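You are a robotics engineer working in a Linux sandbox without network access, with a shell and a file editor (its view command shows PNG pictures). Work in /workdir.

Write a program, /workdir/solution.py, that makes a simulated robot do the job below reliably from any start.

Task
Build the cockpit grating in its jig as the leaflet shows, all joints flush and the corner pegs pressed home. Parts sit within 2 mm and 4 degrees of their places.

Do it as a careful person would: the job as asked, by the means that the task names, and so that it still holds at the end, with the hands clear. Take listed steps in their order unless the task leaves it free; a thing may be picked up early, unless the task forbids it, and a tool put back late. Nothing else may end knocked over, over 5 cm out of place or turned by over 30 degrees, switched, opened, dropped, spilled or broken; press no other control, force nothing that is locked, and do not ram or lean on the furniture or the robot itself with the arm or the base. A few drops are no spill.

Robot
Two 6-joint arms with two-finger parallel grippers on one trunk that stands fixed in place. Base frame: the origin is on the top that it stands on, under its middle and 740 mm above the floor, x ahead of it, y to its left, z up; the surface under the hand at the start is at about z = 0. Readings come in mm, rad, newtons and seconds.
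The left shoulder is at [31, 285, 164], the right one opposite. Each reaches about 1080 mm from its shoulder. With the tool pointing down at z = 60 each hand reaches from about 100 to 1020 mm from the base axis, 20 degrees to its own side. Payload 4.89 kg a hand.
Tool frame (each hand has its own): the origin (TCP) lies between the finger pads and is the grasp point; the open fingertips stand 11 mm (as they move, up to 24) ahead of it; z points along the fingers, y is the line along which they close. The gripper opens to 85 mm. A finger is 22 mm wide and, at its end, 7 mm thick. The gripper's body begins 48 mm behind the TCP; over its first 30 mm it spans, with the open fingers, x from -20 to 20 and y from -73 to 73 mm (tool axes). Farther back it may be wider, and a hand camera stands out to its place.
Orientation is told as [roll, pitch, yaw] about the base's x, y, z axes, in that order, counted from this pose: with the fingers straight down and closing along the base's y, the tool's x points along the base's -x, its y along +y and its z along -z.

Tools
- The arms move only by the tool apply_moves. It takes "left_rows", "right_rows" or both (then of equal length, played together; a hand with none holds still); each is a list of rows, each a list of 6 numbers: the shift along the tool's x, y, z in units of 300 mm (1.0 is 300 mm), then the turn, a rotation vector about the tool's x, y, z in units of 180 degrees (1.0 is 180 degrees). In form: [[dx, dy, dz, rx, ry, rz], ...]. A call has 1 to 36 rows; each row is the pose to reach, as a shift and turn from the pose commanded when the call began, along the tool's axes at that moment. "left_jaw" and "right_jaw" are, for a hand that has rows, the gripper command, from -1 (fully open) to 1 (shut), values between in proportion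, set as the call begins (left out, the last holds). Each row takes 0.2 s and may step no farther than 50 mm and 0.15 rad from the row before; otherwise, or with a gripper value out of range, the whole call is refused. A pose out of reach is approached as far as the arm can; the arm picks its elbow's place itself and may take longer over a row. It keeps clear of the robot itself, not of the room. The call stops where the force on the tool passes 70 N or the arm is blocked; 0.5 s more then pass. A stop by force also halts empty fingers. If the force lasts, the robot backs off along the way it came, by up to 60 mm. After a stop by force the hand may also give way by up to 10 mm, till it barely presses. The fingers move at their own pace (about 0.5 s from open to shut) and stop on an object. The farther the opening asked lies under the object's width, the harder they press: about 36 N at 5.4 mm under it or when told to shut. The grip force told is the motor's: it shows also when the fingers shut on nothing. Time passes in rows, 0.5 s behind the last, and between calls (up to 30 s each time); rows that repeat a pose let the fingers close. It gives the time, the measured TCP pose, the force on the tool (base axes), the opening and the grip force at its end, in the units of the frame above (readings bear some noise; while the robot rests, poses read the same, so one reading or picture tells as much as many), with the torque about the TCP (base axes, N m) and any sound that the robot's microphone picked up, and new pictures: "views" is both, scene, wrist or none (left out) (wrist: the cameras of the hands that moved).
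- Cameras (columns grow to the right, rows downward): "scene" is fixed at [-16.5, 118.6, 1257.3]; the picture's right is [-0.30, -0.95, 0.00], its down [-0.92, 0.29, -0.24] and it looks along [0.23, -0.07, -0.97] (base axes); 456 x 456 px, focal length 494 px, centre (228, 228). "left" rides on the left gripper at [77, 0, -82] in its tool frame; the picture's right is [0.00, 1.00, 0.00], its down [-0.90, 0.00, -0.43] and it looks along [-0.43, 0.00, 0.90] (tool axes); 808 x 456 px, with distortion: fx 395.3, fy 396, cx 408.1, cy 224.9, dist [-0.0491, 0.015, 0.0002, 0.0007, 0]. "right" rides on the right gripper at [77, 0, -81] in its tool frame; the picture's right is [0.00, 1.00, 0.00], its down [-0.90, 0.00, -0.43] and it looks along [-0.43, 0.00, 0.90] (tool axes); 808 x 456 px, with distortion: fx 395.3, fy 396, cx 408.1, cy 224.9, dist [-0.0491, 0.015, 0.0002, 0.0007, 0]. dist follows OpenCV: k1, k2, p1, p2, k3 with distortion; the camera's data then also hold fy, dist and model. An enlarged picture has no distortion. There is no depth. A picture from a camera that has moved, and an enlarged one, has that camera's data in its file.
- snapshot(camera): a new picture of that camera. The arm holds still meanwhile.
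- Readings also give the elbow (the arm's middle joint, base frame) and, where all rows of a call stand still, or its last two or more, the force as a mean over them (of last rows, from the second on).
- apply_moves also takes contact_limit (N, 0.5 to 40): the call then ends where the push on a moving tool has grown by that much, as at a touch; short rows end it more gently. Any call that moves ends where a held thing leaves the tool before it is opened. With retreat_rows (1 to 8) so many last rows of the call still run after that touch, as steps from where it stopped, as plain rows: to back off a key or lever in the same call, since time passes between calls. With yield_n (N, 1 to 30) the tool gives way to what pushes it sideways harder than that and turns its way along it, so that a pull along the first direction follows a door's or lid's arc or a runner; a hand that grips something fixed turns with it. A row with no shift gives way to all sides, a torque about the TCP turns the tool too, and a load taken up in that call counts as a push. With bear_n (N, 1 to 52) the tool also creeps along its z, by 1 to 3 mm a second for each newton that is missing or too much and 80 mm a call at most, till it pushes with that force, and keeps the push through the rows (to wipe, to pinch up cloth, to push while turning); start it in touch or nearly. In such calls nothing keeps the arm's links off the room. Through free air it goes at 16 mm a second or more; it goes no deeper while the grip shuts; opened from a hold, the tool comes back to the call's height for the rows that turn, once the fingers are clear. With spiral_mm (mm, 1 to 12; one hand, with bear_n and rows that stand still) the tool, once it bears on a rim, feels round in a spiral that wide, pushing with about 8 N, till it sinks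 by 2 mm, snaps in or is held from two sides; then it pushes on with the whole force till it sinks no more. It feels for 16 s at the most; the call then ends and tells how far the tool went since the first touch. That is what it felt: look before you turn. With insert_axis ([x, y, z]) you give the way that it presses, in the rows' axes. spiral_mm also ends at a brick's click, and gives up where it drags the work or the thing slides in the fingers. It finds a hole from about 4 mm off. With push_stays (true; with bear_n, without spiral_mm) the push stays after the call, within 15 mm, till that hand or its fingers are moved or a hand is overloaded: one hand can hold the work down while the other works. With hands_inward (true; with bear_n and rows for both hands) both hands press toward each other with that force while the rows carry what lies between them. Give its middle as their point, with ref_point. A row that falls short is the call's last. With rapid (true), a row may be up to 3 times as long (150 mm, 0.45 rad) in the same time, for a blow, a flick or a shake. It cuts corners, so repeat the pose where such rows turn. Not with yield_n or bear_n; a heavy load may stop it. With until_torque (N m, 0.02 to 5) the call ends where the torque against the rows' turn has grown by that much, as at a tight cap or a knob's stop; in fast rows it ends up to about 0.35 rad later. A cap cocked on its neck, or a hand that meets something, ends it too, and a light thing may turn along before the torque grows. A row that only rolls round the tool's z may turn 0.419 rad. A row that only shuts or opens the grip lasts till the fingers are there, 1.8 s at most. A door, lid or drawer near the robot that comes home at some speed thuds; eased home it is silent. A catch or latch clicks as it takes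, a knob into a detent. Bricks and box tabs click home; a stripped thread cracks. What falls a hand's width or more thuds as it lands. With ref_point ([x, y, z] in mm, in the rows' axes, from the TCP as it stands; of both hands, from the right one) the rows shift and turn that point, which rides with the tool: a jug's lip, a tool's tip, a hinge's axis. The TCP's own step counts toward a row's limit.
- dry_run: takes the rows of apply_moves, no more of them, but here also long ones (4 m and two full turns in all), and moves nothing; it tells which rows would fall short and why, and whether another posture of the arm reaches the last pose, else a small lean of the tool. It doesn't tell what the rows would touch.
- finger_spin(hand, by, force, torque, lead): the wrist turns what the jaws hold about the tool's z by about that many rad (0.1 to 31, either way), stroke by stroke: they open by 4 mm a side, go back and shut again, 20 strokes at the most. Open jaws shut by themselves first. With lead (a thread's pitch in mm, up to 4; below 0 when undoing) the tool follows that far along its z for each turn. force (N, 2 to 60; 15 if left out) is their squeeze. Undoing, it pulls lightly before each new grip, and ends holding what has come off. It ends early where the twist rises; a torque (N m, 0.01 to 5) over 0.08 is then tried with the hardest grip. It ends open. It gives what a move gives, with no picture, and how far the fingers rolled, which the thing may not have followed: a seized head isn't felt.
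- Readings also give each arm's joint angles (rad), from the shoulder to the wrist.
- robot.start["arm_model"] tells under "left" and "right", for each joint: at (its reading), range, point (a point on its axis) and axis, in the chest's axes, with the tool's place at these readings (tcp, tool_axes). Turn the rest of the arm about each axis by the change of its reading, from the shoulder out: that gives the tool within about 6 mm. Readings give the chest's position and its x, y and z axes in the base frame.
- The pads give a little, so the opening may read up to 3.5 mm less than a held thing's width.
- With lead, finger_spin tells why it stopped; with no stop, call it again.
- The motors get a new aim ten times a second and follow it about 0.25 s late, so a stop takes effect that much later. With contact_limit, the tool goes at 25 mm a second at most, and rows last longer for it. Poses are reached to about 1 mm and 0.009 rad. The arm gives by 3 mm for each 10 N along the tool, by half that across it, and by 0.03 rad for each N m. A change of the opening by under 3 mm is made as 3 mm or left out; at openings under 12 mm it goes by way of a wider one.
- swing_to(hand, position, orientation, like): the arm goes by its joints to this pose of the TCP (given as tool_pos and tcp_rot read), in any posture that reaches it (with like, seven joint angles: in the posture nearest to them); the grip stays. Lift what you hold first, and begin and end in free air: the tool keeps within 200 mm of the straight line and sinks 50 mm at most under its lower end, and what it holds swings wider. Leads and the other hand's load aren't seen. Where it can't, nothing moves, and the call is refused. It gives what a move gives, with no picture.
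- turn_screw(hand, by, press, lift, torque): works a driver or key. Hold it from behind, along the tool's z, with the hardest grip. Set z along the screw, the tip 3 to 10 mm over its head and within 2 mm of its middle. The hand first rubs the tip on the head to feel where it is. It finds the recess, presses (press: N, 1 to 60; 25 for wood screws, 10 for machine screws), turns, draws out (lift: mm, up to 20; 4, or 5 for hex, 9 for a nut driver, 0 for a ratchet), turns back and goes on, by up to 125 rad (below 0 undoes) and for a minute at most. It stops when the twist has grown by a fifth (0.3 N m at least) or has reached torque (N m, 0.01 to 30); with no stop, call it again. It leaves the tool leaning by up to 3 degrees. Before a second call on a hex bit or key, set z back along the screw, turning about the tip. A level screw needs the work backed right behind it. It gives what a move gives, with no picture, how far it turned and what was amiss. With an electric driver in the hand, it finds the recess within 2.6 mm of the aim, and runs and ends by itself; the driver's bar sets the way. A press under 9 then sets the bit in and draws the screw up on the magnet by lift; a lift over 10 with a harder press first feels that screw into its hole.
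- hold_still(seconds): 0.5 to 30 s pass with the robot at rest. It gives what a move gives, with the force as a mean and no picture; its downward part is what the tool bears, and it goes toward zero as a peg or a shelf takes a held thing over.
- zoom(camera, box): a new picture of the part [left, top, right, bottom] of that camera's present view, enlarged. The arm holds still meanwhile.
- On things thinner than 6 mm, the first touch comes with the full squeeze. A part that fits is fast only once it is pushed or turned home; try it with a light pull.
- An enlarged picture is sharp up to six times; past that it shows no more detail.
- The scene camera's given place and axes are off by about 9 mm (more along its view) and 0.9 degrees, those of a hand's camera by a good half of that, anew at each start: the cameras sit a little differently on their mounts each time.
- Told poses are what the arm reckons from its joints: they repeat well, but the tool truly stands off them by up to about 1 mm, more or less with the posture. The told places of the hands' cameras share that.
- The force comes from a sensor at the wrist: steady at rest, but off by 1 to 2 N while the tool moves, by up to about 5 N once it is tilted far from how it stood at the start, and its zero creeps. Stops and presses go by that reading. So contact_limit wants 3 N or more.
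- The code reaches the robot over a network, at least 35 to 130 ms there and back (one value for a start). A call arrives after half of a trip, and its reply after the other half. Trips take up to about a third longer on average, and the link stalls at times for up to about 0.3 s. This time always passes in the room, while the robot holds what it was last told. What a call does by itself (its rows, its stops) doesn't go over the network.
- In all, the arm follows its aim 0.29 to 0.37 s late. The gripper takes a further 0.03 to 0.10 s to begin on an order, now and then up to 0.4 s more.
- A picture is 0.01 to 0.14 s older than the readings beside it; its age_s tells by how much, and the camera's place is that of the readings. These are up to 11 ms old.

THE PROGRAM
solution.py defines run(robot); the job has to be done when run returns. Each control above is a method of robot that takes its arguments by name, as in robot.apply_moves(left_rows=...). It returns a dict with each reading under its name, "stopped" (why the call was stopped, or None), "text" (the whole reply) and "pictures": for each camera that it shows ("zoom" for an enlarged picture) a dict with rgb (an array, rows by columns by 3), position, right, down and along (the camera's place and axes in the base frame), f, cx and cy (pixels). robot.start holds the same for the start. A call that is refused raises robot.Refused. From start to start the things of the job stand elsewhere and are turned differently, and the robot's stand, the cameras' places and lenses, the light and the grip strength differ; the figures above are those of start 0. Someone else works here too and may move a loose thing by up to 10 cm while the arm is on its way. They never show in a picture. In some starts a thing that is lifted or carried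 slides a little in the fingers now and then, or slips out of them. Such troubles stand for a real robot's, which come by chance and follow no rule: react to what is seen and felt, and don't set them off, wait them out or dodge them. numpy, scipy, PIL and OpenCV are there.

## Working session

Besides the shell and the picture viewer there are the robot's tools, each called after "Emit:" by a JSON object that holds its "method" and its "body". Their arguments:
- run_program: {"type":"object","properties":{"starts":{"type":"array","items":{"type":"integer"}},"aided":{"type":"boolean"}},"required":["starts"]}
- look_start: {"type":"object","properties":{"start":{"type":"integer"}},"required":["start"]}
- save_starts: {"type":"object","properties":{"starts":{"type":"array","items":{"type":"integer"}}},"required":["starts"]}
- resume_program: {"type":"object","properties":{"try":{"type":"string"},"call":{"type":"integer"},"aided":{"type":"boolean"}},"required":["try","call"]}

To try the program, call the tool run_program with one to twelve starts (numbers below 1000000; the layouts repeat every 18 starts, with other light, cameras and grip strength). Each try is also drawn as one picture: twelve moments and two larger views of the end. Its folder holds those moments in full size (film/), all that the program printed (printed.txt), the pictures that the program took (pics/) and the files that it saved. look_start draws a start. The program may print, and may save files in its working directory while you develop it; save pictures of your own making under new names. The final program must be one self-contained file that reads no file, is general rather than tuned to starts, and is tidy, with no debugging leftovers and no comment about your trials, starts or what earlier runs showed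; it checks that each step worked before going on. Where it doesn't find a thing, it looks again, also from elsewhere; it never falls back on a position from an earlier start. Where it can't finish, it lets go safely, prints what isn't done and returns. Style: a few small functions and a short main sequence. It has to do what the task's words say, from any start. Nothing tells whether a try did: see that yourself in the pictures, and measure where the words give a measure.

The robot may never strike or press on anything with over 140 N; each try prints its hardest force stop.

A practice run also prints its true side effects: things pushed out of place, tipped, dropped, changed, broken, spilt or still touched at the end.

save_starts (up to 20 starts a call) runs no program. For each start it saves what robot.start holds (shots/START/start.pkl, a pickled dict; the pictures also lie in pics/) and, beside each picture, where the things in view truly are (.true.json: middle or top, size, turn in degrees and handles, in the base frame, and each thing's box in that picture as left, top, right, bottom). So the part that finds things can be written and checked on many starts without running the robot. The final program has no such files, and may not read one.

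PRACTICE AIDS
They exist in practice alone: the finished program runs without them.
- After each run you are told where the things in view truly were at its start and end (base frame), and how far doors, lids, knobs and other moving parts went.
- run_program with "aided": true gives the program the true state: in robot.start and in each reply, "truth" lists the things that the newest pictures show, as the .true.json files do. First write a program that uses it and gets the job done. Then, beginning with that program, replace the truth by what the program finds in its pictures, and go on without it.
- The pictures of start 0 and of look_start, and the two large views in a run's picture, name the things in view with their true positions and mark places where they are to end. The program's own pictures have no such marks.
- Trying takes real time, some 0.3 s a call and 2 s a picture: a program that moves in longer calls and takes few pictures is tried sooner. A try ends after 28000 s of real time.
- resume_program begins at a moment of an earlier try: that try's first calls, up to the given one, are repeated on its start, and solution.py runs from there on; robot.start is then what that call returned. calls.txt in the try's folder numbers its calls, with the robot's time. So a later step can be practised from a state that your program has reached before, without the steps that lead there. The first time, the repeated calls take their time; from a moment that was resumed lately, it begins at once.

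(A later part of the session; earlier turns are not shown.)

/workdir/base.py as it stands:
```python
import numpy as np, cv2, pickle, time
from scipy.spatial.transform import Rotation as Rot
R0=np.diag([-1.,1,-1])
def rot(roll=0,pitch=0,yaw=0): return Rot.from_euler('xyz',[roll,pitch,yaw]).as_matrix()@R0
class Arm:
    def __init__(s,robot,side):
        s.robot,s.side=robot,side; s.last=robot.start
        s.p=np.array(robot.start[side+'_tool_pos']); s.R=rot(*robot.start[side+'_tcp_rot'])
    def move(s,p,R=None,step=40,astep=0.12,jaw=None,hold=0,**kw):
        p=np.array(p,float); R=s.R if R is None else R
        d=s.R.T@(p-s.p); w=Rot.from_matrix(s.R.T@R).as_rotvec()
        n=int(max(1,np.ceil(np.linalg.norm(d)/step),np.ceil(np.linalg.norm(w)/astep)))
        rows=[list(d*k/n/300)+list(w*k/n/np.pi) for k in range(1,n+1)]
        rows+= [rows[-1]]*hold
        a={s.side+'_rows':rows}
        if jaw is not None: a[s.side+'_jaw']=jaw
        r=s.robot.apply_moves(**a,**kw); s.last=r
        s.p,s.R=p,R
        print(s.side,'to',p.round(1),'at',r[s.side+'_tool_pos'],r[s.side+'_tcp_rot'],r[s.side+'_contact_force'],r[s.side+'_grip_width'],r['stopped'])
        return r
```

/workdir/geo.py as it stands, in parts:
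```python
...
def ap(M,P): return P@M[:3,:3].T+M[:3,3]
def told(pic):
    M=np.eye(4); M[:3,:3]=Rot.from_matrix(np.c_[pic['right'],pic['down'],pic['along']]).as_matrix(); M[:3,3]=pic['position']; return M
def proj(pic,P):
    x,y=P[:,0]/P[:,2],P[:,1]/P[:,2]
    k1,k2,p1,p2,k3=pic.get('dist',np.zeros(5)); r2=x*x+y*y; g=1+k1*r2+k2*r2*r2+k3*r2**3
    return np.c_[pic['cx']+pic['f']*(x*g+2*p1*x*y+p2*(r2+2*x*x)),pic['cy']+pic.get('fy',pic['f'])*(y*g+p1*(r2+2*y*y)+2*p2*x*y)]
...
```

```bash
cd /workdir
cat > col.py <<'EOF'
from geo import *
import json,glob
from PIL import Image
np.set_printoptions(suppress=True,precision=2,linewidth=170)
rows={}
for f in sorted(glob.glob('shots/*/start.pkl')):
    d=pickle.load(open(f,'rb')); s=f.split('/')[1]
    for c in ('left','right'):
        p=d['pictures'][c]; im=cv2.blur(p['rgb'].astype(np.float32),(3,3))+4
        ch=np.dstack([np.log(im[...,0]/im[...,1]),np.log(im[...,1]/im[...,2]),im[...,1]])
        g=ch[ch[...,0]<-0.2]; g=np.median(g,0); rows.setdefault('green',[]).append(g)
        w=ch[(ch[...,2]>1.4*g[2])&(abs(ch[...,0]-0.05)<0.15)&(ch[...,1]<0.22)]
        if len(w)>3000: rows.setdefault('white',[]).append(np.median(w,0)); rows.setdefault('white-g',[]).append(np.median(w,0)-g)
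        for t in json.load(open(f'shots/{s}/pics/000_{c}.true.json'))['things']:
            if t['name'] in('leaflet','bar clamp'): continue
            a=np.radians(t['yaw']); L=t['size'][0]
            P=np.array(t['centre'])+np.outer(np.linspace(-.4,.4,40)*(L if L>50 else 3),[np.cos(a),np.sin(a),0])+[0,0,5 if L>50 else 0]
            u=proj(p,ap(np.linalg.inv(told(p)),P)); u=u[(u[:,0]>2)&(u[:,0]<805)&(u[:,1]>2)&(u[:,1]<290)].astype(int)
            v=ch[u[:,1],u[:,0]]; v=v[v[:,0]>g[0]+0.3]
            if len(v)>15: n=t['name'].split()[-1] if 'ash' not in t['name'] else 'ash'; rows.setdefault(n,[]).append(np.median(v,0)); rows.setdefault(n+'-g',[]).append(np.median(v,0)-g)
for k,v in sorted(rows.items()): print(k,len(v),*[np.percentile(np.array(v)[:,i],[0,5,50,95,100]) for i in range(3)])
W=Image.new('RGB',(404*5,228*6))
for i,s in enumerate(list(range(100,115))+list(range(200,215))): W.paste(Image.open(f'shots/{s}/pics/000_right.png').resize((404,228)),(404*(i%5),228*(i//5)))
W.save('tmp/a.png')
EOF
python3 col.py
```

```text
ash 18 [0.07 0.08 0.14 0.18 0.19] [0.27 0.28 0.33 0.43 0.43] [120.11 140.42 163.33 194.8  204.67]
ash-g 18 [0.4  0.4  0.41 0.41 0.42] [0.   0.01 0.04 0.06 0.09] [12.   42.6  62.83 87.14 87.94]
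batten 74 [0.14 0.33 0.44 0.5  0.52] [0.48 0.56 0.7  0.85 0.99] [ 44.33  60.55  90.83 110.84 121.44]
batten-g 74 [0.39 0.65 0.69 0.72 0.74] [0.15 0.31 0.37 0.52 0.64] [-43.78 -36.31  -2.39   7.1   10.67]
green 116 [nan nan nan nan nan] [nan nan nan nan nan] [nan nan nan nan nan]
mallet 1 [0.39 0.39 0.39 0.39 0.39] [0.55 0.55 0.55 0.55 0.55] [77.61 77.61 77.61 77.61 77.61]
mallet-g 1 [0.59 0.59 0.59 0.59 0.59] [0.17 0.17 0.17 0.17 0.17] [-19.06 -19.06 -19.06 -19.06 -19.06]
peg 140 [-0.01  0.03  0.14  0.21  0.25] [0.14 0.29 0.36 0.45 0.49] [ 44.67  83.75 140.28 184.45 193.17]
peg-g 140 [0.3  0.33 0.4  0.44 0.46] [-0.22  0.01  0.05  0.11  0.15] [-39.78  -9.64  47.89  71.72 102.94]
rail 29 [0.49 0.53 0.61 0.72 0.74] [0.15 0.19 0.27 0.4  0.42] [21.11 34.47 45.89 55.74 63.72]
rail-g 29 [0.8  0.82 0.86 0.97 1.01] [-0.08 -0.08 -0.05  0.05  0.07] [-60.89 -56.68 -47.28 -38.19 -33.67]
white 110 [-0.08 -0.02  0.06  0.12  0.14] [0.02 0.05 0.12 0.17 0.2 ] [ 87.11 141.   168.   209.42 244.78]
white-g 110 [0.26 0.31 0.32 0.33 0.35] [-0.28 -0.21 -0.2  -0.19 -0.18] [ 32.33  52.53  68.33 104.63 134.22]
numpy/_core/fromnumeric.py:3860: RuntimeWarning: Mean of empty slice.
  return _methods._mean(a, axis=axis, dtype=dtype,
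numpy/_core/_methods.py:136: RuntimeWarning: invalid value encountered in divide
  ret = um.true_divide(
```

View /workdir/tmp/a.png

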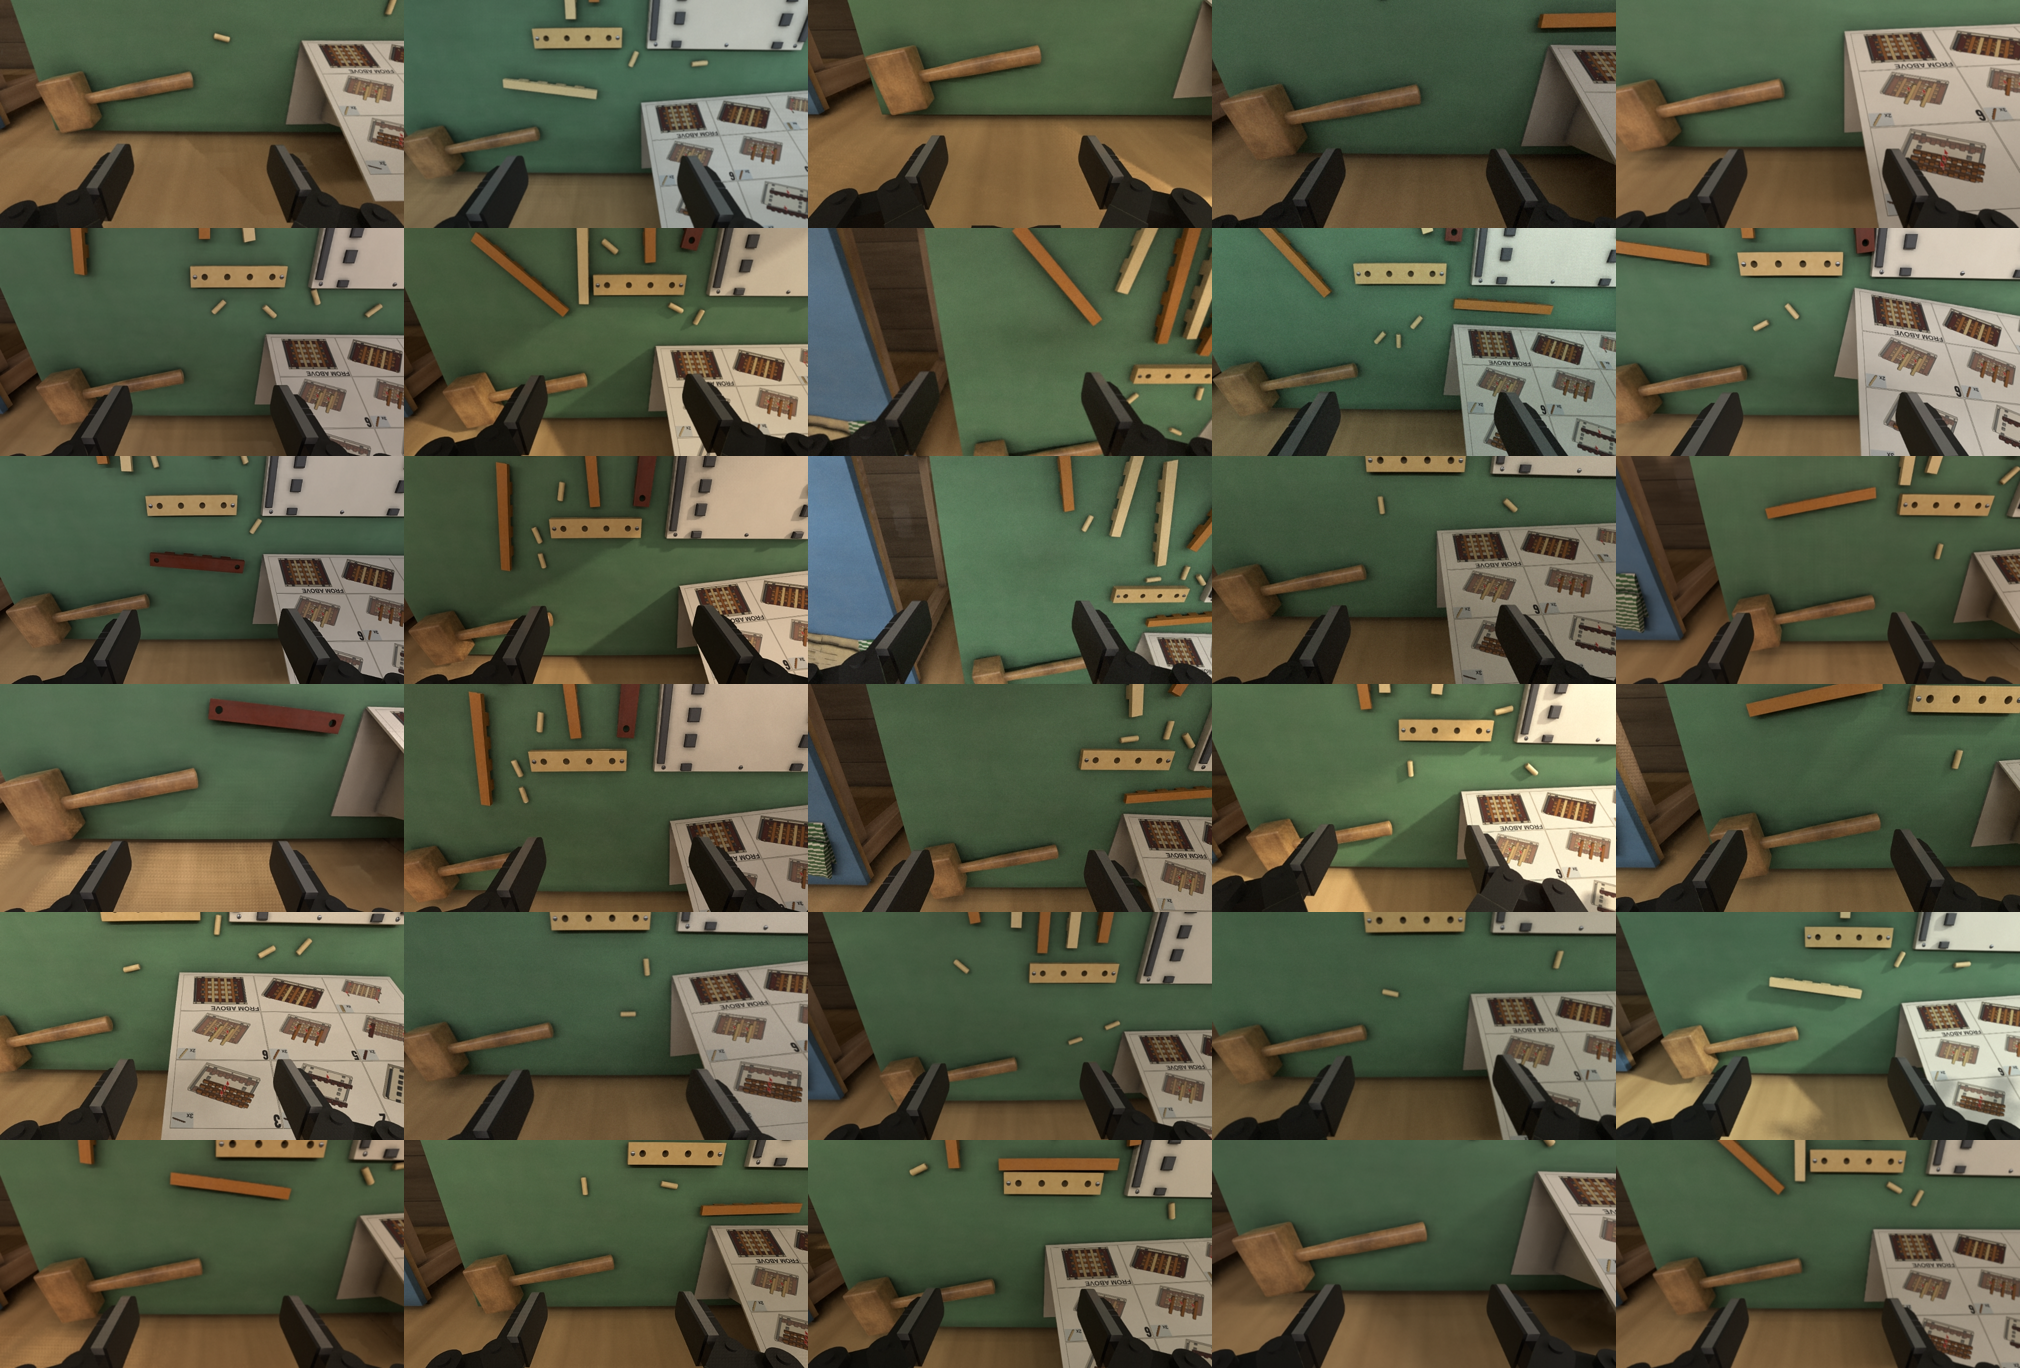

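```bash
cd /workdir; cat > t.py <<'EOF'
from geo import *
from PIL import Image
import glob,json
from base import rot
np.set_printoptions(suppress=True,precision=2,linewidth=170)
M=[]
for f in sorted(glob.glob('shots/*/start.pkl')):
    d=pickle.load(open(f,'rb'))
    for c in ('left','right'):
        t=np.eye(4); t[:3,:3]=rot(*d[c+'_tcp_rot']); t[:3,3]=d[c+'_tool_pos']; p=d['pictures'][c]
        m=np.linalg.inv(t)@told(p); M.append([*m[:3,3],np.degrees(np.arctan2(m[0,2],m[2,2])),np.degrees(m[1,2]),np.degrees(m[2,0]),p['f'],p['cx'],p['cy'],p['dist'][0],p['rgb'].shape[0]])
print(np.percentile(M,[0,10,50,90,100],axis=0))
W=Image.new('RGB',(1600,500))
W.paste(Image.open('shots/212/pics/000_right.png').crop((330,0,730,250)).resize((800,500),Image.LANCZOS),(0,0))
W.paste(Image.open('shots/106/pics/000_right.png').crop((270,0,670,250)).resize((800,500),Image.LANCZOS),(800,0))
W.save('tmp/a.png')
for s,us in ((212,[(400,58),(612,58),(392,105),(588,105),(382,57),(615,57)]),(106,[(380,93),(565,93),(381,133),(557,133),(366,150),(364,20)])):
    p=pickle.load(open(f'shots/{s}/start.pkl','rb'))['pictures']['right']; C=told(p)
    print([t['centre'] for t in json.load(open(f'shots/{s}/pics/000_right.true.json'))['things'] if 'batten' in t['name']])
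    for u in us:
        r=C[:3,:3]@[(u[0]-p['cx'])/p['f'],(u[1]-p['cy'])/p['f'],1]; print(u,C[:3,3]+r*(20-C[2,3])/r[2])
EOF
python3 t.py
```

```text
[[ 74.4   -1.13 -81.95 -25.61  -0.16  -0.2  395.3  408.1  224.9   -0.05 456.  ]
 [ 76.25  -0.72 -81.8  -25.55  -0.06  -0.09 395.3  408.1  224.9   -0.05 456.  ]
 [ 77.1    0.01 -81.35 -25.48   0.    -0.01 395.3  408.1  224.9   -0.05 456.  ]
 [ 77.69   0.67 -80.85 -25.43   0.08   0.06 395.3  408.1  224.9   -0.05 456.  ]
 [ 79.9    1.02 -75.5  -25.35   0.22   0.13 395.3  408.1  224.9   -0.05 456.  ]]
[[412.0, 370.0, 10.0], [480.0, 409.0, 10.0], [419.0, 562.0, 10.0], [331.0, -129.0, 10.0], [271.0, -265.0, 10.0], [459.0, -234.0, 10.0], [309.0, -356.0, 10.0], [366.0, -409.0, 10.0]]
(400, 58) [ 472.26 -317.39   20.  ]
(612, 58) [ 472.33 -146.08   20.  ]
(392, 105) [ 509.   -324.51   20.  ]
(588, 105) [ 509.09 -158.28   20.  ]
(382, 57) [ 471.51 -331.91   20.  ]
(615, 57) [ 471.59 -143.82   20.  ]
[[445.0, 357.0, 10.0], [387.0, 467.0, 10.0], [387.0, 419.0, 10.0], [352.0, -283.0, 10.0], [133.0, -191.0, 10.0], [474.0, -502.0, 10.0], [425.0, -391.0, 10.0], [272.0, -463.0, 10.0]]
(380, 93) [ 471.01 -370.96   20.  ]
(565, 93) [ 471.02 -209.76   20.  ]
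(381, 133) [ 505.75 -371.11   20.  ]
(557, 133) [ 505.77 -211.11   20.  ]
(366, 150) [ 521.44 -385.45   20.  ]
(364, 20) [ 414.53 -382.2    20.  ]
```

View /workdir/tmp/a.png

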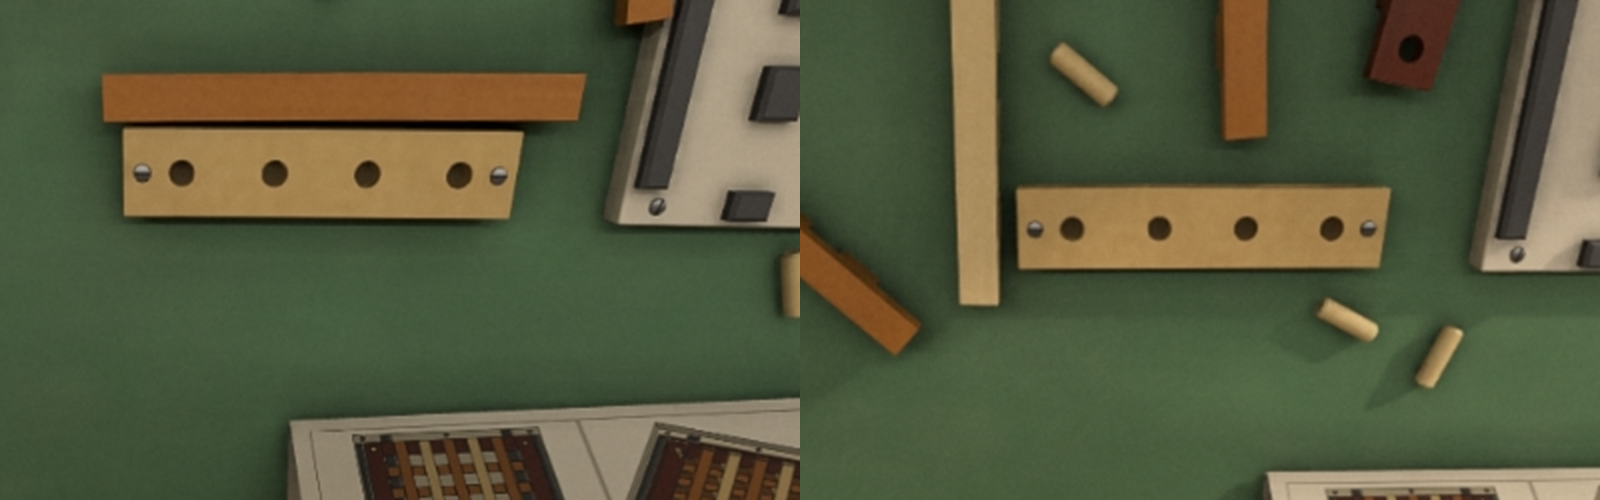

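```bash
cd /workdir; mkdir -p src; cat > src/a_head.py <<'EOF'
"""Builds the cockpit grating in its jig.

Poses are 4 x 4 matrices in mm. A hand's frame has its origin at the TCP, z up the fingers and
x away from the camera. A part's frame has its origin under its middle and x along it. The jig's
frame lies on the middle of its plate, with x along the long parts.
"""
from collections import namedtuple

import cv2
import numpy as np
from numpy.linalg import inv, norm
from scipy.optimize import least_squares
from scipy.spatial.transform import Rotation


class Trouble(Exception):
    """A step did not work."""


# ---------------------------------------------------------------- geometry

def frame(x=0.0, y=0.0, z=0.0, roll=0.0, pitch=0.0, yaw=0.0):
    pose = np.eye(4)
    pose[:3, :3] = Rotation.from_euler("xyz", [roll, pitch, yaw]).as_matrix()
    pose[:3, 3] = x, y, z
    return pose


def numbers(pose):
    """The arguments of frame() that give this pose."""
    return np.r_[pose[:3, 3], Rotation.from_matrix(pose[:3, :3]).as_euler("xyz")]


def carry(pose, points):
    return np.asarray(points, float) @ pose[:3, :3].T + pose[:3, 3]


def box(x, y, length, width, low, high, chamfer=0.0):
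    """The corners of a box whose top edges are chamfered."""
    return np.array([(x + a * (length / 2 - c), y + b * (width / 2 - c), z)
                     for z, c in ((low, 0), (high - chamfer, 0), (high, chamfer))
                     for a in (-1, 1) for b in (-1, 1)], float)


def long_shape(width):
    teeth = [box(x, 0, 21.4, width, 10, 20, 0.8) for x in range(-100, 101, 40)]
    return [box(0, 0, 278, width, 0, 10)] + teeth


def short_shape(width):
    teeth = [box(0 + x, 0, 21.4, width, 0, 10) for x in range(-60, 61, 40)]
    return [box(0, 0, 198, width, 10, 20)] + teeth


def peg_shape():
    turn = np.linspace(0, 2 * np.pi, 24, endpoint=False)
    return [np.array([(x, r * np.cos(a), 5 + r * np.sin(a))
                      for x, r in ((-16, 4), (-15, 5), (15, 5), (16, 4)) for a in turn])]


# ---------------------------------------------------------------- the kit

Kind = namedtuple("Kind", "name colour length width height shape")
LONG_RAIL = Kind("long frame rail", "mahogany", 278, 28, 20, long_shape(28))
LONG_BATTEN = Kind("long batten", "teak", 278, 18, 20, long_shape(18))
SHORT_RAIL = Kind("short frame rail", "mahogany", 198, 28, 20, short_shape(28))
SHORT_BATTEN = Kind("short batten", "teak", 198, 18, 20, short_shape(18))
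ASH_BATTEN = Kind("ash batten", "ash", 198, 18, 20, short_shape(18))
PEG = Kind("corner peg", "ash", 32, 10, 10, peg_shape())

PLATE_TOP = 15.0
JIG = Kind("jig", "white", 309, 229, 2 * PLATE_TOP,
           [box(a * 100, b * y, 18, size, 0, 6.7, 1.5) for a in (-1, 1) for b in (-1, 1)
            for y, size in ((20, 21.25), (60, 21.25), (105.6, 12.4))]
           + [box(a * 145.6, 0, 12.4, 198, 0, 7, 2) for a in (-1, 1)])

# log(red / green) and log(green / blue), counted from those of the mat
COLOURS = {"mat": (0.0, 0.0), "white": (0.32, -0.20), "ash": (0.41, 0.04),
           "teak": (0.69, 0.37), "mahogany": (0.86, -0.05)}

EOF
cat > src/b_see.py <<'EOF'

# ---------------------------------------------------------------- seeing

class View:
    """One picture of a hand's camera, freed of distortion."""

    def __init__(self, arm, picture):
        self.arm, self.hand, self.opening = arm, arm.pose, arm.opening
        self.lens = np.array([[picture["f"], 0, picture["cx"]],
                              [0, picture.get("fy", picture["f"]), picture["cy"]], [0, 0, 1]])
        rgb = picture["rgb"].astype(np.float32)
        if "dist" in picture:
            rgb = cv2.undistort(rgb, self.lens, np.asarray(picture["dist"], float))
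        self.told = frame(*picture["position"])
        axes = np.c_[picture["right"], picture["down"], picture["along"]]
        self.told[:3, :3] = Rotation.from_matrix(axes).as_matrix()
        rgb = cv2.GaussianBlur(rgb, (0, 0), 0.6)
        self.light = rgb.mean(axis=2)
        self.tint = -np.diff(np.log(rgb + 4), axis=2)

    @property
    def camera(self):
        return self.told @ self.arm.mount_error

    def pixels(self, pose, points):
        seen = carry(inv(self.camera) @ pose, points) @ self.lens.T
        return seen[:, :2] / np.maximum(seen[:, 2:], 5)

    def cover(self, pose, shape):
        """The pixels that a shape at this pose covers."""
        mask = np.zeros(self.light.shape, np.uint8)
        for corners in shape:
            hull = cv2.convexHull(np.int32(np.round(self.pixels(pose, corners) * 16)))
            cv2.fillConvexPoly(mask, hull, 1, shift=4)
        return mask > 0

    def clear(self):
        """The pixels that the hand's own fingers leave free."""
        inner, tip = self.opening / 2 - 1, -reach_of_tips(self.opening)
        fingers = [box(0, side * (inner + thick / 2), wide, thick, tip + low, tip + high)
                   for side in (-1, 1)
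                   for wide, thick, low, high in ((26, 15, -2, 45), (34, 50, 32, 60))]
        mask = ~self.cover(self.hand, fingers)
        mask[:4] = mask[-4:] = mask[:, :4] = mask[:, -4:] = False
        return mask

    def likeness(self, colour):
        """1 where a pixel has this colour, falling to 0 at any other known one."""
        if colour == "dark":
            return 1 - self.light / np.percentile(self.light, 90)
        own = np.float32(COLOURS[colour])
        off = self.tint - self.arm.mat_tint - own
        others = [np.float32(c) - own for name, c in COLOURS.items() if name != colour]
        return np.clip(1 - np.max([off @ c / (c @ c) for c in others], axis=0), 0, 1)


def sample(image, pixels):
    pixels = np.float32(pixels).reshape(len(pixels), -1, 2)
    return cv2.remap(np.float32(image), pixels, None, cv2.INTER_LINEAR).squeeze(axis=1) \
        if pixels.shape[1] == 1 else cv2.remap(np.float32(image), pixels, None, cv2.INTER_LINEAR)


def outline(view, shape, pose, clear):
    """Points on the visible outline of a shape, and its outward normals in the picture."""
    points, normals = [np.zeros((0, 3))], [np.zeros((0, 2))]
    for corners in shape:
        pixels = view.pixels(pose, corners)
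        ring = cv2.convexHull(np.float32(pixels), returnPoints=False).ravel()
        for a, b in zip(ring, np.roll(ring, -1)):
            along = pixels[b] - pixels[a]
            count = min(int(norm(along) / 4), 80)
            if count:
                share = (np.arange(count)[:, None] + 1) / (count + 1)
                points.append(corners[a] + share * (corners[b] - corners[a]))
                normals.append(np.tile([along[1], -along[0]] / norm(along), (count, 1)))
    points, normals = np.concatenate(points), np.concatenate(normals)
    if not len(points):
        return points, normals
    pixels = view.pixels(pose, points)
    keep = sample(clear, pixels) > 0.9
    keep &= sample(view.cover(pose, shape), pixels + 2.5 * normals) < 0.1
    return points[keep], normals[keep]


Edges = namedtuple("Edges", "points normals pixels found")


def find_edges(view, shape, pose, likeness, clear, reach):
    """Where the picture's likeness drops, within reach pixels of the shape's outline."""
    points, normals = outline(view, shape, pose, clear)
    if not len(points):
        return Edges(points, normals, normals, np.zeros(0, bool))
    pixels, span = view.pixels(pose, points), max(4, int(reach))
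    steps = np.arange(-4 * reach - 2 * span, 4 * reach + 2 * span + 1) / 4
    line = pixels[:, None] + steps[None, :, None] * normals[:, None]
    beside = normals[:, None, ::-1] * [1, -1]
    total = np.cumsum(np.mean([sample(likeness, line + k * beside) for k in (-1, 0, 1)], 0), 1)
    drop = (2 * total[:, span:-span] - total[:, :-2 * span] - total[:, 2 * span:]) / span
    steps = steps[span:-span] + 1 / 8
    drop *= sample(clear, line)[:, span:-span]
    best = np.argmax(drop * (1 - 0.3 * np.abs(steps) / reach), axis=1)
    peak = drop[np.arange(len(best)), best]
    weight = np.clip(drop - 0.5 * peak[:, None], 0, None) + 1e-9
    weight *= np.abs(steps - steps[best, None]) <= span / 4
    shift = weight @ steps / weight.sum(axis=1)
    found = (peak > 0.13) & (np.abs(shift) <= reach)
    return Edges(points, normals, pixels + shift[:, None] * normals, found)


def misfit(view, pose, edges):
    """How far the found edges lie from the outline, in pixels."""
    off = ((view.pixels(pose, edges.points) - edges.pixels) * edges.normals).sum(axis=1)
    return np.where(edges.found, off, 0)


def fit(view, kind, pose, spread, reaches, colour=None, hidden=False):
    """Moves a pose, by about the spread, till the kind's outline lies on the picture's edges.

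    Gives the pose, the outline's points and, for each of them, whether an edge lies there.
    """
    likeness, clear = view.likeness(colour or kind.colour), view.clear() & ~np.bool_(hidden)
    change = np.zeros(6)
    for reach in reaches:
        edges = find_edges(view, kind.shape, pose @ frame(*change * spread), likeness, clear, reach)
        change = least_squares(
            lambda c: np.r_[misfit(view, pose @ frame(*c * spread), edges) * 6 / reach, c / 2],
            change, loss="cauchy", max_nfev=15).x
    pose = pose @ frame(*change * spread)
    return pose, edges.points, edges.found & (np.abs(misfit(view, pose, edges)) < 1.5)


def plan_view(views, colour, corner, size, cell):
    """A map of a colour in the plane z = 0 of the pose corner, from the steepest view of each
    cell; rows run along y. Cells that no view shows are NaN."""
    plan, steepest = np.full(size[::-1], np.nan, np.float32), np.zeros(size[::-1])
    x, y = np.meshgrid(np.arange(size[0]) * cell, np.arange(size[1]) * cell)
    cells = np.c_[x.ravel(), y.ravel(), np.zeros(x.size)]
    for view in views:
        pixels = view.pixels(corner, cells).reshape(*x.shape, 2)
        eye = (inv(corner) @ view.camera)[:3, 3]
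        steep = eye[2] / np.hypot(np.hypot(x - eye[0], y - eye[1]), eye[2])
        better = (sample(view.clear(), pixels) > 0.9) & (steep > np.maximum(steepest, 0.6))
        plan[better] = sample(view.likeness(colour), pixels)[better]
        steepest[better] = steep[better]
    return plan


def search(views, kind, centre, half):
    """Likely poses of things of a kind within half (x, y) of a centre, the best first."""
    cell = 1.0 if kind is PEG else 2.0
    corner = frame(centre[0] - half[0], centre[1] - half[1], kind.height / 2)
    size = int(2 * half[0] / cell), int(2 * half[1] / cell)
    mask = np.float32(plan_view(views, kind.colour, corner, size, cell) > 0.5)
    count, labels, stats, _ = cv2.connectedComponentsWithStats(np.uint8(mask))
    found = []
    for left, top, wide, high, area in stats[1:]:
        if area * cell ** 2 > 0.6 * kind.length * kind.width:
            middle = np.array([left + wide / 2, top + high / 2])
            found += [(score, corner @ frame(*place * cell, -kind.height / 2, yaw=yaw))
                      for score, place, yaw in bars(mask, middle, np.hypot(wide, high), kind, cell)]
    poses = []
    for score, pose in sorted(found, key=lambda f: -f[0]):
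        offsets = [np.abs((inv(other) @ pose)[:2, 3]) for other in poses]
        if not any(x < kind.length / 2 and y < kind.width for x, y in offsets):
            poses.append(pose)
    return poses


def bars(mask, middle, extent, kind, cell):
    """Rectangles of a kind's size that a mask fills and does not run past: score, place, yaw."""
    def mean(image, length, width):
        return cv2.blur(image, (int(length / cell) | 1, int(width / cell) | 1))

    margin = 3 + kind.height / 5
    side = int(extent + 4 * margin / cell)
    ends, sides = (int((size / 2 + margin + 2) / cell) for size in (kind.length, kind.width))
    for yaw in np.radians(np.arange(-90, 90, 10 if kind is PEG else 2)):
        turn = frame(yaw=yaw)[:2, :2]
        warp = np.c_[turn, middle - turn @ [side / 2, side / 2]]
        turned = cv2.warpAffine(mask, warp, (side, side), flags=cv2.WARP_INVERSE_MAP | 1)
        across, along = mean(turned, 5, kind.width), mean(turned, kind.length, 5)
        score = (mean(turned, kind.length, kind.width)
                 - 0.5 * np.maximum(np.roll(across, ends, 1), np.roll(across, -ends, 1))
                 - 0.3 * (np.roll(along, sides, 0) + np.roll(along, -sides, 0)))
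        if score.max() > 0.62:
            score = mean(score, 5, 5)
            peaks = (score > 0.6) & (score == cv2.dilate(score, np.ones((9, 9))))
            for row, column in np.argwhere(peaks):
                yield score[row, column], warp @ [column, row, 1], yaw

EOF
cat > src/c_arm.py <<'EOF'

# ---------------------------------------------------------------- moving

DOWN = 0.44  # the hand's pitch at which its camera looks straight down
CAMERA = np.array([-77.0, 0.0, 82.0])
WIDE = 85.0


def reach_of_tips(opening):
    """How far the fingertips stand ahead of the TCP."""
    return float(np.interp(opening, [0, 20, 30, 40, 60, 85], [24.1, 24.1, 23.6, 22.6, 19, 10.8]))


def camera_at(x, y, z, pitch=DOWN, yaw=0.0):
    """The pose of a hand whose camera is at this place."""
    return frame(x, y, z, 0, pitch, yaw) @ frame(*-CAMERA)


class Arm:
    def __init__(self, robot, name):
        self.robot, self.name = robot, name
        self.base = np.array(robot.start["arm_model"][name]["point"][0][:2])
        self.side = np.sign(self.base[1])
        self.read(robot.start)
        self.aim = self.pose
        self.mount_error, self.mat_tint, self.jig = np.eye(4), None, None

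    def read(self, reply):
        self.pose = frame(*reply[self.name + "_tool_pos"], *reply[self.name + "_tcp_rot"])
        self.opening = reply[self.name + "_grip_width"]
        self.force = np.array(reply[self.name + "_contact_force"])

    def path(self, goals, step):
        """Poses from the present aim through the goals, a row apart."""
        poses, here = [], numbers(self.aim)
        for goal in map(numbers, goals):
            count = int(max(norm((goal - here)[:3]) / step, norm((goal - here)[3:]) / 0.11)) + 1
            poses += [frame(*p) for p in np.linspace(here, goal, count + 1)[1:]]
            here = goal
        return poses

    def rows(self, poses):
        steps = [inv(self.aim) @ pose for pose in poses]
        flip = np.array([-1, 1, -1])
        return {self.name + "_rows": [
            [*map(float, flip * s[:3, 3] / 300),
             *map(float, flip * Rotation.from_matrix(s[:3, :3]).as_rotvec() / np.pi)]
            for s in steps]}

    def move(self, *goals, step=45, opening=None, **options):
        """Goes through the goals. Gives why it stopped on the way, or None."""
        poses = self.path(goals or [self.aim], step)
        poses += poses[-1:] * 2
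        if opening is not None:
            options[self.name + "_jaw"] = float(np.clip(1 - opening / 42.6, -1, 1))
        while poses:
            leg, poses = poses[:24], poses[24:]
            reply = self.robot.apply_moves(**self.rows(leg), **options)
            self.read(reply)
            if reply["stopped"] or "bear_n" in options:
                self.aim = self.pose
                return reply["stopped"]
            self.aim = leg[-1] @ frame(*0.25 * numbers(inv(leg[-1]) @ self.pose))
            if norm((self.pose - leg[-1])[:3, 3]) > 6:
                self.aim = self.pose
                return "it fell short"
        return None

    def go(self, *goals, **options):
        """A move through free air."""
        stopped = self.move(*goals, **options)
        if stopped:
            raise Trouble(f"the {self.name} arm was stopped: {stopped}")

    def look(self, *goals, **options):
        if goals:
            self.go(*goals, **options)
        return View(self, self.robot.snapshot(camera=self.name)["pictures"][self.name])

    def park(self):
        self.go(camera_at(330, self.side * 680, 400), opening=WIDE)

EOF
cat > src/d_set.py <<'EOF'

# ---------------------------------------------------------------- getting to know the bench

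def survey(arms):
    """Pictures of the whole bench. Both arms end parked."""
    views = []
    for arm in arms:
        for x, y, pitch in ((450, 200, 0.15), (290, 200, DOWN), (290, 600, DOWN), (450, 600, 0.15)):
            views.append(arm.look(camera_at(x, arm.side * y, 430, pitch), opening=WIDE))
        arm.park()
    return views


def mat_tint(views):
    """The commonest tint among the greenish ones."""
    tints = np.concatenate([view.tint[::4, ::4][view.light[::4, ::4] > 40] for view in views])
    return np.median(tints[(tints[:, 0] < np.percentile(tints[:, 0], 40)) & (tints[:, 1] > 0)], 0)


def upright(jig):
    """The jig's pose with its x toward the robot's left."""
    return jig if jig[1, 0] > 0 else jig @ frame(yaw=np.pi)


def calibrate(arm, guess):
    """Finds the jig, and how the camera truly sits on the hand, from views all round."""
    x, y = guess[:2, 3]
    views = [arm.look(camera_at(x + 30, y, 340))]
    for pose in search(views, JIG, (x, y), (230, 230))[:1]:
        guess = upright(pose) @ frame(z=PLATE_TOP)
    spread = np.array([5, 5, 5, 0.01, 0.01, 0.02])
    sights = []
    for yaw, pitch, back, z in ((None, 0, 0, 0), (1.57, 0.1, 100, 260), (0, -0.3, 210, 200),
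                                (-1.57, 0.1, 100, 260)):
        if yaw is not None:
            views.append(arm.look(camera_at(x - back * np.cos(yaw), y - back * np.sin(yaw), z,
                                            pitch, yaw)))
        view = views[-1]
        pose, _, on_edge = fit(view, JIG, guess, spread, (14, 10, 6, 3, 2, 2), "dark")
        print(arm.name, len(on_edge), on_edge.mean(), numbers(pose).round(3))
        if on_edge.sum() > 60 and on_edge.mean() > 0.6:
            sights.append((view.told, inv(view.camera) @ pose))
            guess = guess if len(sights) > 1 else pose
    if len(sights) < 3:
        raise Trouble("the jig is not seen well enough")

    def poses(v):
        return frame(*v[:6]), frame(*v[6:9], yaw=v[9])

    def disagreement(v):
        error, jig = poses(v)
        offs = [numbers(inv(jig) @ told @ error @ seen) for told, seen in sights]
        return np.r_[(np.array(offs) * [1, 1, 1, 150, 150, 300]).ravel(), v[8] - PLATE_TOP]

    result = least_squares(disagreement, np.r_[np.zeros(6), numbers(guess)[[0, 1, 2, 5]]])
    print(result.x.round(4), np.abs(result.fun).max())
    if np.abs(result.fun).max() > 1.5:
        raise Trouble("the views of the jig do not agree")
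    arm.mount_error, arm.jig = poses(result.x)

EOF
cat > src/dev.py <<'EOF'

import pickle as _pk, time as _tm
np.set_printoptions(suppress=True, precision=3, linewidth=170)
LOG = []
_vi = View.__init__
def _init(self, arm, picture):
    _vi(self, arm, picture)
    import sys
    self.no = len(LOG)
    who = [sys._getframe(k).f_code.co_name for k in (2, 3)]
    LOG.append(dict(pic=picture, name=arm.name, hand=arm.pose, opening=arm.opening, who=who, arm=arm,
                    jig=arm.jig, err=arm.mount_error))
View.__init__ = _init
_run = run
def run(robot):
    t = _tm.time()
    try:
        _run(robot)
    finally:
        for e in LOG:
            a = e.pop('arm'); e.update(mount_error=a.mount_error, mat_tint=a.mat_tint, jig=a.jig, base=a.base)
        _pk.dump(LOG, open('log.pkl', 'wb'))
        print('real', round(_tm.time() - t), 'pics', len(LOG))
EOF
cat > src/x_exp.py <<'EOF'

def run(robot):
    arms = [Arm(robot, "left"), Arm(robot, "right")]
    for arm in arms:
        arm.go(frame(min(arm.pose[0, 3], 500), arm.side * max(arm.side * arm.pose[1, 3], 100), 330))
    arms[1].park()
    views = survey(arms)
    for arm in arms:
        arm.mat_tint = mat_tint([v for v in views if v.arm is arm]); print(arm.mat_tint)
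    jigs = search(views, JIG, (380, 0), (300, 600)); print([numbers(j).round(2) for j in jigs])
    for arm in arms:
        calibrate(arm, upright(jigs[0]) @ frame(z=PLATE_TOP))
        arm.go(frame(*arm.jig[:2, 3], 50), opening=0)
        arm.move(frame(*arm.jig[:2, 3], 30), contact_limit=4, step=5); print('touch', arm.pose[2, 3] - 24.1, arm.jig[2, 3])
        arm.look(frame(*arm.jig[:2, 3], 60))
        arm.go(frame(*arm.jig[:2, 3], 200))
        arm.park()
    for kind in (LONG_RAIL, LONG_BATTEN, SHORT_RAIL, SHORT_BATTEN, ASH_BATTEN, PEG):
        print(kind.name, [(numbers(p)[[0, 1, 5]] * [1, 1, 57.3]).round().astype(int).tolist() for p in search(views, kind, (360, 0), (400, 950))])
EOF
cat > mk.sh <<'EOF'
#!/bin/bash
# mk.sh [extra files]: solution.py = src/[a-m]_*.py + extras
cd /workdir; cat src/[a-m]_*.py "$@" > solution.py; python3 -m py_compile solution.py
EOF
chmod +x mk.sh; ./mk.sh src/x_exp.py src/dev.py
```

```text
(no output)
```

Emit:
{"method": "run_program", "body": {"starts": [14]}}

```text
start 14: the program ran to its end; ended at 92 s after 49 calls; force stops 0; side effects: none; picture: runs/009_start14/film.png
truly, at the start (base frame, mm): long frame rail middle [319.0, 267.0, 10.0], turned -3.0 degrees; long frame rail middle [343.0, 330.0, 10.0], turned 0.0 degrees; long batten middle [412.0, 370.0, 10.0], turned 0.0 degrees; long batten middle [480.0, 409.0, 10.0], turned 179.0 degrees; long batten middle [419.0, 562.0, 10.0], turned 0.0 degrees; short frame rail middle [530.0, 186.0, 10.0], turned 95.0 degrees; short frame rail middle [177.0, 50.0, 10.0], turned -160.0 degrees; short batten middle [331.0, -129.0, 10.0], turned 9.0 degrees; ash batten middle [271.0, -265.0, 10.0], turned 28.0 degrees; short batten middle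 [459.0, -234.0, 10.0], turned -89.0 degrees; ash batten middle [309.0, -356.0, 10.0], turned 1.0 degrees; short batten middle [366.0, -409.0, 10.0], turned 1.0 degrees; corner peg middle [404.0, -236.0, 5.0], turned 67.0 degrees; corner peg middle [537.0, -7.0, 5.0], turned 111.0 degrees; corner peg middle [467.0, -474.0, 5.0], turned -159.0 degrees; corner peg middle [312.0, -459.0, 5.0], turned 33.0 degrees
truly, at the end (base frame, mm): long frame rail middle [319.0, 267.0, 10.0], turned -3.0 degrees; long frame rail middle [343.0, 330.0, 10.0], turned 0.0 degrees; long batten middle [412.0, 370.0, 10.0], turned 0.0 degrees; long batten middle [480.0, 409.0, 10.0], turned 179.0 degrees; long batten middle [419.0, 562.0, 10.0], turned 0.0 degrees; short frame rail middle [530.0, 186.0, 10.0], turned 95.0 degrees; short frame rail middle [177.0, 50.0, 10.0], turned -160.0 degrees; short batten middle [331.0, -129.0, 10.0], turned 9.0 degrees; ash batten middle [271.0, -265.0, 10.0], turned 28.0 degrees; short batten middle [459.0, -234.0, 10.0], turned -89.0 degrees; ash batten middle [309.0, -356.0, 10.0], turned 1.0 degrees; short batten middle [366.0, -409.0, 10.0], turned 1.0 degrees; corner peg middle [404.0, -236.0, 5.0], turned 67.0 degrees; corner peg middle [537.0, -7.0, 5.0], turned 111.0 degrees; corner peg middle [467.0, -474.0, 5.0], turned -159.0 degrees; corner peg middle [312.0, -459.0, 5.0], turned 33.0 degrees
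[-0.2    0.386]
[-0.232  0.323]
[array([395.  ,  48.  ,   0.  ,   0.  ,   0.  ,   1.54])]
left 455 0.7076923076923077 [397.728  43.589   1.852   0.004   0.011   1.569]
left 493 0.7383367139959433 [401.664  58.128   3.893  -0.011   0.001   1.564]
left 386 0.7694300518134715 [406.424  43.687   7.234   0.003   0.008   1.56 ]
left 489 0.5480572597137015 [388.59   43.436   3.214   0.011  -0.003   1.564]
[  3.296  -3.74  -13.323  -0.003   0.012  -0.001 394.96   50.751  15.118   1.57 ] 0.2802481181448324
touch 15.0 15.118334012741471
right 468 0.6987179487179487 [392.7    55.829  16.061   0.001   0.001   1.589]
right 504 0.6448412698412699 [388.479  49.78   15.675  -0.011  -0.003   1.586]
right 416 0.7427884615384616 [392.504  56.759  14.783   0.001   0.014   1.581]
right 433 0.7090069284064665 [399.979  52.17   15.367   0.012  -0.002   1.587]
[ -6.523   0.978   0.928  -0.      0.004   0.018 394.095  50.958  15.035   1.57 ] 0.5764589419683386
touch 15.100000000000001 15.03526551142518
long frame rail [[347, 331, 0], [315, 269, -2]]
long batten [[481, 409, -2], [411, 370, 0], [415, 564, 0]]
short frame rail [[174, 49, 20], [531, 186, -86]]
short batten [[460, -234, -90], [332, -126, 10], [367, -409, 2], [445, 410, -8], [454, 563, 4], [349, 368, 6], [553, 404, -14]]
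ash batten [[270, -265, 28], [308, -356, 2], [667, 461, 84], [737, -564, 78]]
corner peg [[478, -310, -90], [688, 643, 70], [537, -6, 20], [407, -236, -20], [468, -473, -60], [311, -458, -60], [270, -265, 60], [679, 541, -80], [489, -323, -10], [674, 636, -10], [744, 589, 20], [345, -226, 30], [482, -169, -60], [671, 488, 70], [745, -704, -30], [627, 106, 30], [191, -305, 70], [390, -360, 10], [212, -294, 70], [120, -419, -50], [354, -357, 60], [268, -357, 50], [321, -240, -10], [747, -537, -30], [674, 522, -60], [743, 876, 30], [213, -365, 70], [734, 548, -50], [79, -448, -80], [624, 84, 10], [744, -143, -20], [671, 435, 50], [253, -358, 40], [720, -417, 10], [663, -172, -30], [181, -303, -60], [670, 454, 60], [741, -505, -20], [336, -358, 50], [751, -113, -70], [627, 118, -40], [322, -357, 40], [226, -367, -10], [630, 71, -10], [741, -182, -20]]
real 41 pics 18
```

```bash
cd /workdir; cat > rp.py <<'EOF'
import pickle, glob, types, numpy as np, cv2, sys
from PIL import Image
exec(''.join(open(f).read() for f in sorted(glob.glob('/workdir/src/[a-m]_*.py'))))
np.set_printoptions(suppress=True, precision=3, linewidth=170)
def load(run):
    d=glob.glob(f'/workdir/runs/{run:03d}_*')[0]
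    L=pickle.load(open(d+'/log.pkl','rb')); arms={}; V=[]
    for e in L:
        a=arms.setdefault(e['name'],types.SimpleNamespace(name=e['name'],mount_error=e['mount_error'],mat_tint=e['mat_tint'],jig=e['jig'],base=e['base']))
        a.pose,a.opening=e['hand'],e['opening']
        v=View(a,e['pic']); v.who=e['who']; v.e=e
        p=e['pic']; v.rgb=cv2.undistort(p['rgb'],v.lens,np.asarray(p['dist'],float)) if 'dist' in p else p['rgb']; V.append(v)
    return V
def draw(v,fits=(),mask=True):
    im=v.rgb.copy()
    if mask:
        c,_=cv2.findContours(np.uint8(v.clear()),cv2.RETR_LIST,cv2.CHAIN_APPROX_NONE); cv2.drawContours(im,c,-1,(0,120,255),1)
    for pose,pts,ok in fits:
        if len(pts):
            for u,o in zip(v.pixels(pose,pts),ok): cv2.circle(im,(int(u[0]*16),int(u[1]*16)),14,(0,255,0) if o else (255,0,255),-1,cv2.LINE_AA,4)
    return im
def mont(ims,name='tmp/a.png',c=2,s=1):
    ims=[cv2.resize(i if i.ndim==3 else np.dstack([i]*3),None,fx=s,fy=s,interpolation=cv2.INTER_AREA) for i in ims]
    h=max(i.shape[0] for i in ims); w=max(i.shape[1] for i in ims)
    W=Image.new('RGB',(w*c,h*((len(ims)+c-1)//c)))
    for k,im in enumerate(ims): W.paste(Image.fromarray(np.uint8(np.clip(im,0,255))),(w*(k%c),h*(k//c)))
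    W.save(name)
EOF
cat > t.py <<'EOF'
from rp import *
V=load(9)
for v in V:
    t=v.tint-v.arm.mat_tint; m=(np.abs(t).max(2)<0.15)&(v.light>40); print(v.arm.name,np.median(t[m],0),m.mean().round(2),end='; ')
ims=[draw(V[1]),draw(V[5]),draw(V[11],[fit(V[11],JIG,V[11].arm.jig,np.array([1,1,1,.003,.003,.003]),(3,2),'dark')]),draw(V[12])]
mont(ims)
EOF
python3 t.py
```

```text
left [0.02  0.017] 0.41; left [ 0.007 -0.002] 0.61; left [ 0.007 -0.002] 0.48; left [0.022 0.014] 0.45; right [0.007 0.   ] 0.44; right [ 0.006 -0.009] 0.64; right [ 0.007 -0.002] 0.44; right [0.005 0.004] 0.39; left [0.012 0.003] 0.4; left [ 0.011 -0.004] 0.35; left [0.012 0.01 ] 0.37; left [ 0.009 -0.004] 0.31; left [0.023 0.02 ] 0.04; right [ 0.011 -0.001] 0.38; right [ 0.009 -0.008] 0.31; right [0.009 0.007] 0.33; right [ 0.01  -0.008] 0.32; right [0.019 0.019] 0.01; 
```

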